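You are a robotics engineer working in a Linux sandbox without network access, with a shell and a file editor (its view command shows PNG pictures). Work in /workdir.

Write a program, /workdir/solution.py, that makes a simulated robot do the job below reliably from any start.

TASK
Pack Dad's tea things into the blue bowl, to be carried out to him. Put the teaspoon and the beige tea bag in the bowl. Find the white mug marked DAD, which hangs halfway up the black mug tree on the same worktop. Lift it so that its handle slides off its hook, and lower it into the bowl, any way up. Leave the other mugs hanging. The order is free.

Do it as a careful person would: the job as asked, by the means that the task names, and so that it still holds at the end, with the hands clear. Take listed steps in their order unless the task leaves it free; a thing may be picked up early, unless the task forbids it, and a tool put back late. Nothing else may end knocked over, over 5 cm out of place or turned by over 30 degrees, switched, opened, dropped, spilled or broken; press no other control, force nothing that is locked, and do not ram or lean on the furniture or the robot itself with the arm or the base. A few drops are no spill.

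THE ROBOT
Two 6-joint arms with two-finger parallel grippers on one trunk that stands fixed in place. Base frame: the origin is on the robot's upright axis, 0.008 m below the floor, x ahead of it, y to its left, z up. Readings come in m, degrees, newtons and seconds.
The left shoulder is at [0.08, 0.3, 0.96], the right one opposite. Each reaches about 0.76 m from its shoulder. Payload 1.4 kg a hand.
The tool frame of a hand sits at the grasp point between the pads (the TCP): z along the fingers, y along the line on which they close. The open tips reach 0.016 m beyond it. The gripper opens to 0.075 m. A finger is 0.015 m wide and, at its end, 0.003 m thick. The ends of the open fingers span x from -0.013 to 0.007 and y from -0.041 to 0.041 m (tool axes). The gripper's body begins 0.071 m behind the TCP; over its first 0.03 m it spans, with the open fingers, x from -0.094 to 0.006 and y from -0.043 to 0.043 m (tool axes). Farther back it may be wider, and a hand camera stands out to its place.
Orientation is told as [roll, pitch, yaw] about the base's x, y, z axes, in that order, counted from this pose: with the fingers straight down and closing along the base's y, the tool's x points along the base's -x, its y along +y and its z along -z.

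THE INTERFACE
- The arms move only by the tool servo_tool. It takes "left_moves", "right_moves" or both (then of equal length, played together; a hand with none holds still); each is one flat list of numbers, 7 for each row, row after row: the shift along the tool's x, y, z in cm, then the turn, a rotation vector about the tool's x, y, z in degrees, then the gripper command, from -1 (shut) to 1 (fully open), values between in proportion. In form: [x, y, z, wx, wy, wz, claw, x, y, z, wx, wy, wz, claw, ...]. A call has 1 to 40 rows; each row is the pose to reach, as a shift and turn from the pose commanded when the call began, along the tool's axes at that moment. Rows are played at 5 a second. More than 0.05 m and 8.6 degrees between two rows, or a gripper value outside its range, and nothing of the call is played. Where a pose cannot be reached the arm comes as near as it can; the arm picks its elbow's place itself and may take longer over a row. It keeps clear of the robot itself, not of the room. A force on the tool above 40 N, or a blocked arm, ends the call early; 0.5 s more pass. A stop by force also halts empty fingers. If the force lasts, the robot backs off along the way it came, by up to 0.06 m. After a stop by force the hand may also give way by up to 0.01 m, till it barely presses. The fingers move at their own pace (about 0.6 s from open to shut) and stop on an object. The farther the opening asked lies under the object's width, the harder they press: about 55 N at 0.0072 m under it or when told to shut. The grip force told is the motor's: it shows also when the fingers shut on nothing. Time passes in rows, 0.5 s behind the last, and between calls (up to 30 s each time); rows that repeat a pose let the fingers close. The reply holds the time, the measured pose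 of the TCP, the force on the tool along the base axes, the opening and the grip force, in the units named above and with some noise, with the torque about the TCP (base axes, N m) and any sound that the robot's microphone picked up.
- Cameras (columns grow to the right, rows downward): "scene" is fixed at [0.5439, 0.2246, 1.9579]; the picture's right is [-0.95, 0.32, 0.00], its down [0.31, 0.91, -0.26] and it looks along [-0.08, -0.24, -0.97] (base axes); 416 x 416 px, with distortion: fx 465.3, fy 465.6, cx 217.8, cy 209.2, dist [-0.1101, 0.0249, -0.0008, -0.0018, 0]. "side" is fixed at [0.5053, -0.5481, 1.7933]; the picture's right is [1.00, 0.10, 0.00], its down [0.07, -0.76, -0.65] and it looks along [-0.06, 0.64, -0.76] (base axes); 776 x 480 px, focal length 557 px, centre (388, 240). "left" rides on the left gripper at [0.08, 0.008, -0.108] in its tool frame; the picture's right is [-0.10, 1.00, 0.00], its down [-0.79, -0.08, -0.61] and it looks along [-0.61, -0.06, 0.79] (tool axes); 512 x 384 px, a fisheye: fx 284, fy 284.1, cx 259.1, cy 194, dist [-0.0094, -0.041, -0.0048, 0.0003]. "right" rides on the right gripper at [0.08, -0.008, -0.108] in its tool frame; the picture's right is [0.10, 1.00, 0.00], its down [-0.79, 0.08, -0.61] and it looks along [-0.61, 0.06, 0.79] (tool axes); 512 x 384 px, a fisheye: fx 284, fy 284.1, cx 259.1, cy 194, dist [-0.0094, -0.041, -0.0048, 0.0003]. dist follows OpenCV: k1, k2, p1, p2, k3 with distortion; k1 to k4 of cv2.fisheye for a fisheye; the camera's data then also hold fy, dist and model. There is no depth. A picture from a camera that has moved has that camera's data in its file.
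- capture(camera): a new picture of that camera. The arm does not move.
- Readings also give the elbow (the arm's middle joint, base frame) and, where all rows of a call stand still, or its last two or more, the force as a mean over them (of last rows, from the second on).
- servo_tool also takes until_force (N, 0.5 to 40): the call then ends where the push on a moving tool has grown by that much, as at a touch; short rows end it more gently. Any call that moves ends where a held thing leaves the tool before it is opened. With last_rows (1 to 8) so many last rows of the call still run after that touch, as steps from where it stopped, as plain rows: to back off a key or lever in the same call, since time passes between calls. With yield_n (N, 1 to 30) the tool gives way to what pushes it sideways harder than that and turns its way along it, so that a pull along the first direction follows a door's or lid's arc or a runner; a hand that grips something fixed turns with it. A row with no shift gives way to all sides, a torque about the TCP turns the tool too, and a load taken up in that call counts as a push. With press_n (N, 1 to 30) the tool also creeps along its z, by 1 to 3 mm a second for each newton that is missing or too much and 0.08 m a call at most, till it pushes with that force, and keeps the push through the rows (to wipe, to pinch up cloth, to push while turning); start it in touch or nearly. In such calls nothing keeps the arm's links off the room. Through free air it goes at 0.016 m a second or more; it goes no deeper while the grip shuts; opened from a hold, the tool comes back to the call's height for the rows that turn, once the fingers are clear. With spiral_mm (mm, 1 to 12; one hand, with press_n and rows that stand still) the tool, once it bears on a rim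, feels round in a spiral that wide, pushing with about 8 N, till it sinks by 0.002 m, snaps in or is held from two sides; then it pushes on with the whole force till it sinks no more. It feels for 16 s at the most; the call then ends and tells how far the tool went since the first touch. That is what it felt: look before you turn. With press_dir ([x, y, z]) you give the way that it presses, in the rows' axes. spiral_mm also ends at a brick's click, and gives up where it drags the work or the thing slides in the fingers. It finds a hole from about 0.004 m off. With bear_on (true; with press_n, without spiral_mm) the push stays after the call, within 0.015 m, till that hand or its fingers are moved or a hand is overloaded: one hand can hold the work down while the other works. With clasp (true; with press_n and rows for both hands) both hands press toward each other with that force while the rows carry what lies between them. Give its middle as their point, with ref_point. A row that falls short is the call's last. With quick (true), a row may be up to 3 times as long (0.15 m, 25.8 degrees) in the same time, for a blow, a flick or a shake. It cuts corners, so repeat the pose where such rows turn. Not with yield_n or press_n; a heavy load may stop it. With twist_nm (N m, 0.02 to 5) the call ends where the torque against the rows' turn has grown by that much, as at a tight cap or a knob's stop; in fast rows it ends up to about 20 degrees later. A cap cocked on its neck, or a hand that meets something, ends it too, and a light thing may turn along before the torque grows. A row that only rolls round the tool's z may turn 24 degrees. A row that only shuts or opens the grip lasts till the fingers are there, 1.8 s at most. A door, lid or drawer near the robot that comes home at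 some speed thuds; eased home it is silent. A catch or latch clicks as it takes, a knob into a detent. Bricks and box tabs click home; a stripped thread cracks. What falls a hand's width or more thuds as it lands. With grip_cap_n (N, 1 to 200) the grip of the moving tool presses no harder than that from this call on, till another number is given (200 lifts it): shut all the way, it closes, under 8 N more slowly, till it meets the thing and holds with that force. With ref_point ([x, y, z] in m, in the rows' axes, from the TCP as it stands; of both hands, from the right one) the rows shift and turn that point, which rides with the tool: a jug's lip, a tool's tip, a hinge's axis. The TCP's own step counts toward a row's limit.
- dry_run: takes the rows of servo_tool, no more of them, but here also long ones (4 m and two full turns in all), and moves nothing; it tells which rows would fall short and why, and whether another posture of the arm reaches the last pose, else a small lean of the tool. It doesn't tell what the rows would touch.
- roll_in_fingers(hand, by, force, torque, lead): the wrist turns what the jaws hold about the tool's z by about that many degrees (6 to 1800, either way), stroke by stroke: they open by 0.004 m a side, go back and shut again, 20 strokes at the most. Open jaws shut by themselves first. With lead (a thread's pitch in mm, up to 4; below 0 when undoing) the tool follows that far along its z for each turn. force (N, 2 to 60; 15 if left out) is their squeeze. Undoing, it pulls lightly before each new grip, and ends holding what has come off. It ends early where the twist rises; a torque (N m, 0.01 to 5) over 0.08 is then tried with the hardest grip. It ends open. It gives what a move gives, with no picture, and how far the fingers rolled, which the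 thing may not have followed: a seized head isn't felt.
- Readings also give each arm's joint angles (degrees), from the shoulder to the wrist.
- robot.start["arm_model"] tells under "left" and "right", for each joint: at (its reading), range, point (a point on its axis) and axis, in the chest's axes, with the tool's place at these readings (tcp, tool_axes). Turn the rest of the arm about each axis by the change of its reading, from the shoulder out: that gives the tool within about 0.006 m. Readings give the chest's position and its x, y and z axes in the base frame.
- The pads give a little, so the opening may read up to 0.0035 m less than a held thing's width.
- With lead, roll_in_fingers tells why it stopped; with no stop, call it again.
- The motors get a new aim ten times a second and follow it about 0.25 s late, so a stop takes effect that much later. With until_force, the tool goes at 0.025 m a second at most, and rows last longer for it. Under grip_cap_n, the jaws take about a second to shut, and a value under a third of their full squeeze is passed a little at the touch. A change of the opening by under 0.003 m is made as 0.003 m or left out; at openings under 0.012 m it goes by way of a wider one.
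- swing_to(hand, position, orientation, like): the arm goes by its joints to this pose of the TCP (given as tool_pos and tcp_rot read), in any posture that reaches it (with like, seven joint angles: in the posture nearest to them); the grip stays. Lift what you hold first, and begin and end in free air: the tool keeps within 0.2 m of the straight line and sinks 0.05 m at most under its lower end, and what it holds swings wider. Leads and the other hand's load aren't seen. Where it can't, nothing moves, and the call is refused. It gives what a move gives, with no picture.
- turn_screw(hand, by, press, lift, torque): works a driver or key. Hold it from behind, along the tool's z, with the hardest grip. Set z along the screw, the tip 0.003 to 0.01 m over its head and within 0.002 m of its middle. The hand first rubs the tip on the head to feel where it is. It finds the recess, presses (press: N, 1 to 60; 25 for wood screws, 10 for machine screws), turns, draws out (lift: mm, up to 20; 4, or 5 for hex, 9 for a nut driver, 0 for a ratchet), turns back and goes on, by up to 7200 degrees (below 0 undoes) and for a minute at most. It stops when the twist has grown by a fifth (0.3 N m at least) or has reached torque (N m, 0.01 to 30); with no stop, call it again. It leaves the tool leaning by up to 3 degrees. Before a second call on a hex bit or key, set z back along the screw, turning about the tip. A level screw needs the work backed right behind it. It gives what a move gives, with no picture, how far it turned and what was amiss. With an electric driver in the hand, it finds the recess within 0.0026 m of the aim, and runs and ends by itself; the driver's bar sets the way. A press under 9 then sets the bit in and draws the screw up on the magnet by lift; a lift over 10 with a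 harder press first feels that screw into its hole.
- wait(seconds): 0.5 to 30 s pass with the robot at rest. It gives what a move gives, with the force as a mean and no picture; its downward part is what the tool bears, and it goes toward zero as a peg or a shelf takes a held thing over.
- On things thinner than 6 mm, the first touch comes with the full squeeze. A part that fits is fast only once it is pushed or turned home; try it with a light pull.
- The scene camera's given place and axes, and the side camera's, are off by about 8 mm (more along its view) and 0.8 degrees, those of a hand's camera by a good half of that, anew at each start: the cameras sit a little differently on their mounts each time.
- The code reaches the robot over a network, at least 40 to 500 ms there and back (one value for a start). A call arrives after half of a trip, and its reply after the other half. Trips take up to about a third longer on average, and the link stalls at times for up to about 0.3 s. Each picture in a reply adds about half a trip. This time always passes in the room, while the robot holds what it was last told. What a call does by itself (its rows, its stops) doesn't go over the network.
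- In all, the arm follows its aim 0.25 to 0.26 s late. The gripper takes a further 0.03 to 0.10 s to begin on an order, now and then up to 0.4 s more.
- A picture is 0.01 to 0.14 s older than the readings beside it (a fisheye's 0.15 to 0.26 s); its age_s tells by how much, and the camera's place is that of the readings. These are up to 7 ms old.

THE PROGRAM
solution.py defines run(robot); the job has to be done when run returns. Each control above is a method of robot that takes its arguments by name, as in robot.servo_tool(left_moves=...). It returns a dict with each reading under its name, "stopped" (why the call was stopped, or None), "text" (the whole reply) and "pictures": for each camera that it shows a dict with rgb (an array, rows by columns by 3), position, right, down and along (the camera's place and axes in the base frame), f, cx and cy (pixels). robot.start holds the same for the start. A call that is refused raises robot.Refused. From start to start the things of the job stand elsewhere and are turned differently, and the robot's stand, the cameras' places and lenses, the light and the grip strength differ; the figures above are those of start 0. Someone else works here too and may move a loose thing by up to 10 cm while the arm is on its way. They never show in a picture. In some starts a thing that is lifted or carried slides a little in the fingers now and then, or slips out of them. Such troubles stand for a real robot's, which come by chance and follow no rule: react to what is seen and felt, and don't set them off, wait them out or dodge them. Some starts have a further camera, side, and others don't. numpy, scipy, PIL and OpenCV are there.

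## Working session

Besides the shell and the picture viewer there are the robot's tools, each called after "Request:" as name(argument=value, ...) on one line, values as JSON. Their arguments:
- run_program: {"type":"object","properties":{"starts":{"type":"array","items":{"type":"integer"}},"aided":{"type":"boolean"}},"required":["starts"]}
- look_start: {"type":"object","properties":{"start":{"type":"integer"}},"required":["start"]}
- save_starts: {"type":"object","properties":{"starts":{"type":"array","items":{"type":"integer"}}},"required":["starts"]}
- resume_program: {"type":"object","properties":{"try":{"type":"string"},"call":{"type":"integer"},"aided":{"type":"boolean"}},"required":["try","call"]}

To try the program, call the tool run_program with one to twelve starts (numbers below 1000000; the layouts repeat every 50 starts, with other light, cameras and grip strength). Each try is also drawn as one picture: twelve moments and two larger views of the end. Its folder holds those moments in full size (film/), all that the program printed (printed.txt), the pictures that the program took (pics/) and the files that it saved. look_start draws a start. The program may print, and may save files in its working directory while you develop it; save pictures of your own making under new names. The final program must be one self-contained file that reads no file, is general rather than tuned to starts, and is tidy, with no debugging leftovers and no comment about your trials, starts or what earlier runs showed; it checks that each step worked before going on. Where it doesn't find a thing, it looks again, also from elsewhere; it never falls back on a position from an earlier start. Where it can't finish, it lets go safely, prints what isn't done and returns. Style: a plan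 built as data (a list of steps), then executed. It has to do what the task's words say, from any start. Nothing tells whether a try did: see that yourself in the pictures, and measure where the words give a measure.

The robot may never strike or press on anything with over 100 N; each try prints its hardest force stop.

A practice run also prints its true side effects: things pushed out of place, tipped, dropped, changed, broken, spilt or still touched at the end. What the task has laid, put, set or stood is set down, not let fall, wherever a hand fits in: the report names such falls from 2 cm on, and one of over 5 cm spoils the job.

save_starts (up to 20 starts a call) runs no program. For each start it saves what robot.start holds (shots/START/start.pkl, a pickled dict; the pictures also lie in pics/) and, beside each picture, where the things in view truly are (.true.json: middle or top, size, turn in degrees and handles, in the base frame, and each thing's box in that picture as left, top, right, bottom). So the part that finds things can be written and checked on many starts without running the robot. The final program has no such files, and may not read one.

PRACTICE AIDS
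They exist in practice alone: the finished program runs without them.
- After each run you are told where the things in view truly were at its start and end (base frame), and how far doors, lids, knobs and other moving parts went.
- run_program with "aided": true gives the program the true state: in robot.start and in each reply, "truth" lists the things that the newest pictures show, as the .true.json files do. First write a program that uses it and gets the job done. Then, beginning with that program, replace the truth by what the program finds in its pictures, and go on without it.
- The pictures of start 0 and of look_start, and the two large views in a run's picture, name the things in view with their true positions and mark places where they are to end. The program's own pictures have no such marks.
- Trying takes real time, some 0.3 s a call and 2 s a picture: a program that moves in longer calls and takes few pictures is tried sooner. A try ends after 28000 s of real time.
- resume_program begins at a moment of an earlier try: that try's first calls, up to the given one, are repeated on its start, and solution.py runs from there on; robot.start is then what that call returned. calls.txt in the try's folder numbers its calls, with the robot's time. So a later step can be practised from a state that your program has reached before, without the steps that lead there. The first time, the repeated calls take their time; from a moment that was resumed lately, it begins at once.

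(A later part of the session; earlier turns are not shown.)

Request:
run_program(starts=[0], aided=true)

```text
start 0: the program ran to its end; ended at 180 s after 98 calls; force stops 0; side effects: spot mug was pushed out of place; spot mug was pushed out of place; spot mug was pushed out of place; mug tree was pushed out of place; spot mug was pushed out of place; picture: runs/011_start0/film.png
truly, at the start (base frame, m): teaspoon middle [0.524, -0.188, 0.921], turned -176.0 degrees; cereal bowl middle [0.52, 0.035, 0.948], turned -3.0 degrees; tea bag middle [0.577, 0.169, 0.921], turned 64.0 degrees; mug middle [0.66, 0.201, 1.108], turned 165.0 degrees; microwave stop button middle [0.616, -0.439, 0.964], slid to -0.0 (shut 0.0, open 0.002); microwave start button middle [0.616, -0.483, 0.964], slid to -0.0 (shut 0.0, open 0.002); microwave door middle [0.634, -0.221, 1.061], turned to 0.0 degrees (shut 0.0, open 100.0); microwave time dial middle [0.607, -0.461, 1.066], turned to 0.0 degrees (shut 0.0, open 330.0); mug middle [0.711, 0.256, 0.993], turned 110.0 degrees; mug middle [0.686, 0.118, 0.993], turned -130.0 degrees
truly, at the end (base frame, m): teaspoon middle [0.524, -0.188, 0.921], turned -176.0 degrees; cereal bowl middle [0.52, 0.035, 0.948], turned -3.0 degrees; tea bag middle [0.521, 0.035, 0.928], turned 43.0 degrees; mug middle [0.541, 0.11, 1.101], turned -133.0 degrees; mug middle [0.507, 0.174, 0.993], turned -178.0 degrees; mug middle [0.571, 0.255, 1.108], turned 102.0 degrees; mug tree middle [0.587, 0.176, 1.125], turned -18.0 degrees; microwave door middle [0.634, -0.221, 1.061], turned to 0.0 degrees (shut 0.0, open 100.0); mug middle [0.63, 0.108, 0.993], turned -59.0 degrees; mug middle [0.667, 0.178, 1.193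], turned 2.0 degrees; microwave time dial middle [0.607, -0.461, 1.066], turned to 0.0 degrees (shut 0.0, open 330.0); microwave stop button middle [0.616, -0.439, 0.964], slid to -0.0 (shut 0.0, open 0.002); microwave start button middle [0.616, -0.483, 0.964], slid to -0.0 (shut 0.0, open 0.002)
truly, parts that move: microwave stop button slides from 0 (shut) to 2 (open) mm: -0 at the start, -0 to -0 on the way, -0 at the end; microwave start button slides from 0 (shut) to 2 (open) mm: -0 at the start, -0 to -0 on the way, -0 at the end; microwave door turns from 0 (shut) to 100 (open) degrees: 0 at the start, 0 to 0 on the way, 0 at the end; microwave time dial turns from 0 (shut) to 330 (open) degrees: 0 at the start, 0 to 0 on the way, 0 at the end; microwave turntable turns from 0 (shut) to 90 (open) degrees: 0 at the start, 0 to 0 on the way, 0 at the end; pan cupboard door turns from 0 (shut) to 108 (open) degrees: 0 at the start, 0 to 0 on the way, 0 at the end
3 treeX0.28/0.7 room.0.40/0.1 mug.0.38/0.5 bag.0.00/0.0 spoon.0.00/0.1 |  bowl[-9,7,3]  bag[-15,12,17] poon[309,333,3] mug[-18,-4,2] 
     c77 l n6 at [0.485 0.084 0.181] lag [-19.6 -47.  -51.4] F [-2.5, 5.5, 8.1] w 0.0104 g 54.6
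  pic24 c78 left bowl+0.96/0.3 treeX0.36/0.7 room.0.25/0.1 mug.0.66/0.5 bag.0.00/0.0 spoon.0.00/0.0 |  bowl[-10,7,3]  bag[-15,13,17] poon[309,334,3] mug[-19,-3,2] 
     c79 l n2 at [0.484 0.085 0.181] lag [-19.5 -48.1 -51.3] F [-2.7, 5.1, 6.4] w 0.0101 g 55.5
     c80 l n2 at [0.484 0.085 0.181] lag [-19.5 -48.1 -51.3] F [-1.8, 5.5, 6.8] w 0.0101 g 55.6
     c81 l n2 at [0.484 0.085 0.181] lag [-19.5 -48.  -51.3] F [-3.1, 4.5, 7.1] w 0.0101 g 55.2
     c82 l n2 at [0.484 0.085 0.181] lag [-19.5 -48.  -51.3] F [-3.2, 5.7, 6.3] w 0.0101 g 54.7
     c83 l n8 at [0.493 0.08  0.176] lag [-27.1 -44.4 -87.4] F [-4.8, 5.5, 12.7] w 0.0104 g 55.1
     c84 l n2 at [0.493 0.08  0.176] lag [-27.1 -44.3 -87.4] F [-4.2, 6.8, 12.1] w 0.0104 g 54.6
     c85 l n2 at [0.493 0.08  0.176] lag [-27.1 -44.3 -87.4] F [-5.2, 5.7, 12.5] w 0.0104 g 54.5
     c86 l n2 at [0.493 0.08  0.176] lag [-27.1 -44.3 -87.4] F [-4.7, 6.7, 11.7] w 0.0104 g 54.6
     c87 l n2 at [0.493 0.079 0.176] lag [-28.7 -44.4 -90.2] F [-4.0, 6.8, 12.1] w 0.0104 g 55.4
     c88 l n2 at [0.494 0.079 0.176] lag [-29.9 -44.9 -93.2] F [-3.8, 7.8, 11.8] w 0.0104 g 54.9
     c89 l n2 at [0.494 0.078 0.176] lag [-31.3 -45.5 -96. ] F [-3.4, 7.3, 12.1] w 0.0104 g 54.8
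     c90 l n2 at [0.495 0.077 0.175] lag [-33.  -45.7 -99. ] F [-3.3, 7.0, 13.6] w 0.0104 g 55.1
     c91 l n2 at [0.495 0.077 0.175] lag [ -34.4  -46.2 -102. ] F [-3.5, 8.1, 13.7] w 0.0104 g 55.7
     c92 l n2 at [0.496 0.076 0.175] lag [ -35.8  -46.7 -105. ] F [-3.0, 8.8, 13.2] w 0.0104 g 55.6
     c93 l n2 at [0.497 0.076 0.175] lag [ -37.7  -47.1 -107.9] F [-3.3, 8.9, 14.1] w 0.0104 g 55.1
     c94 l n4 at [0.5   0.064 0.162] lag [-40.9 -35.4 -95.2] F [2.9, 7.1, 9.7] w 0.0356 g 2.7
     c95 l n17 at [0.463 0.059 0.203] lag [-1.4  0.6  9.6] F [1.0, 0.0, -1.8] w 0.0353 g 0.1
> confirm mug
  pic25 c96 left bowl.0.00/0.0 tree.0.31/0.6 room.0.00/0.0 mugX0.37/0.8 bag.0.00/0.0 spoon.0.00/0.0 |  bowl[-10,7,3]  bag[-15,13,17] poon[309,334,3] mug[-13,-21,8] 
> withdraw None
     c97 l n15 at [0.267 0.244 0.201] lag [-1.3  1.3 -2.7] F [1.4, -1.6, 1.6] w 0.0353 g 0.1
  pic26 c98 scene bowl+0.73/0.8 treeX0.08/0.6 room+0.90/0.9 mug.0.49/1.0 bag.0.00/0.4 spoon.0.00/0.0 |  bowl[-10,7,3]  bag[-15,13,17] poon[309,334,3] mug[-13,-21,8] 
 END
```

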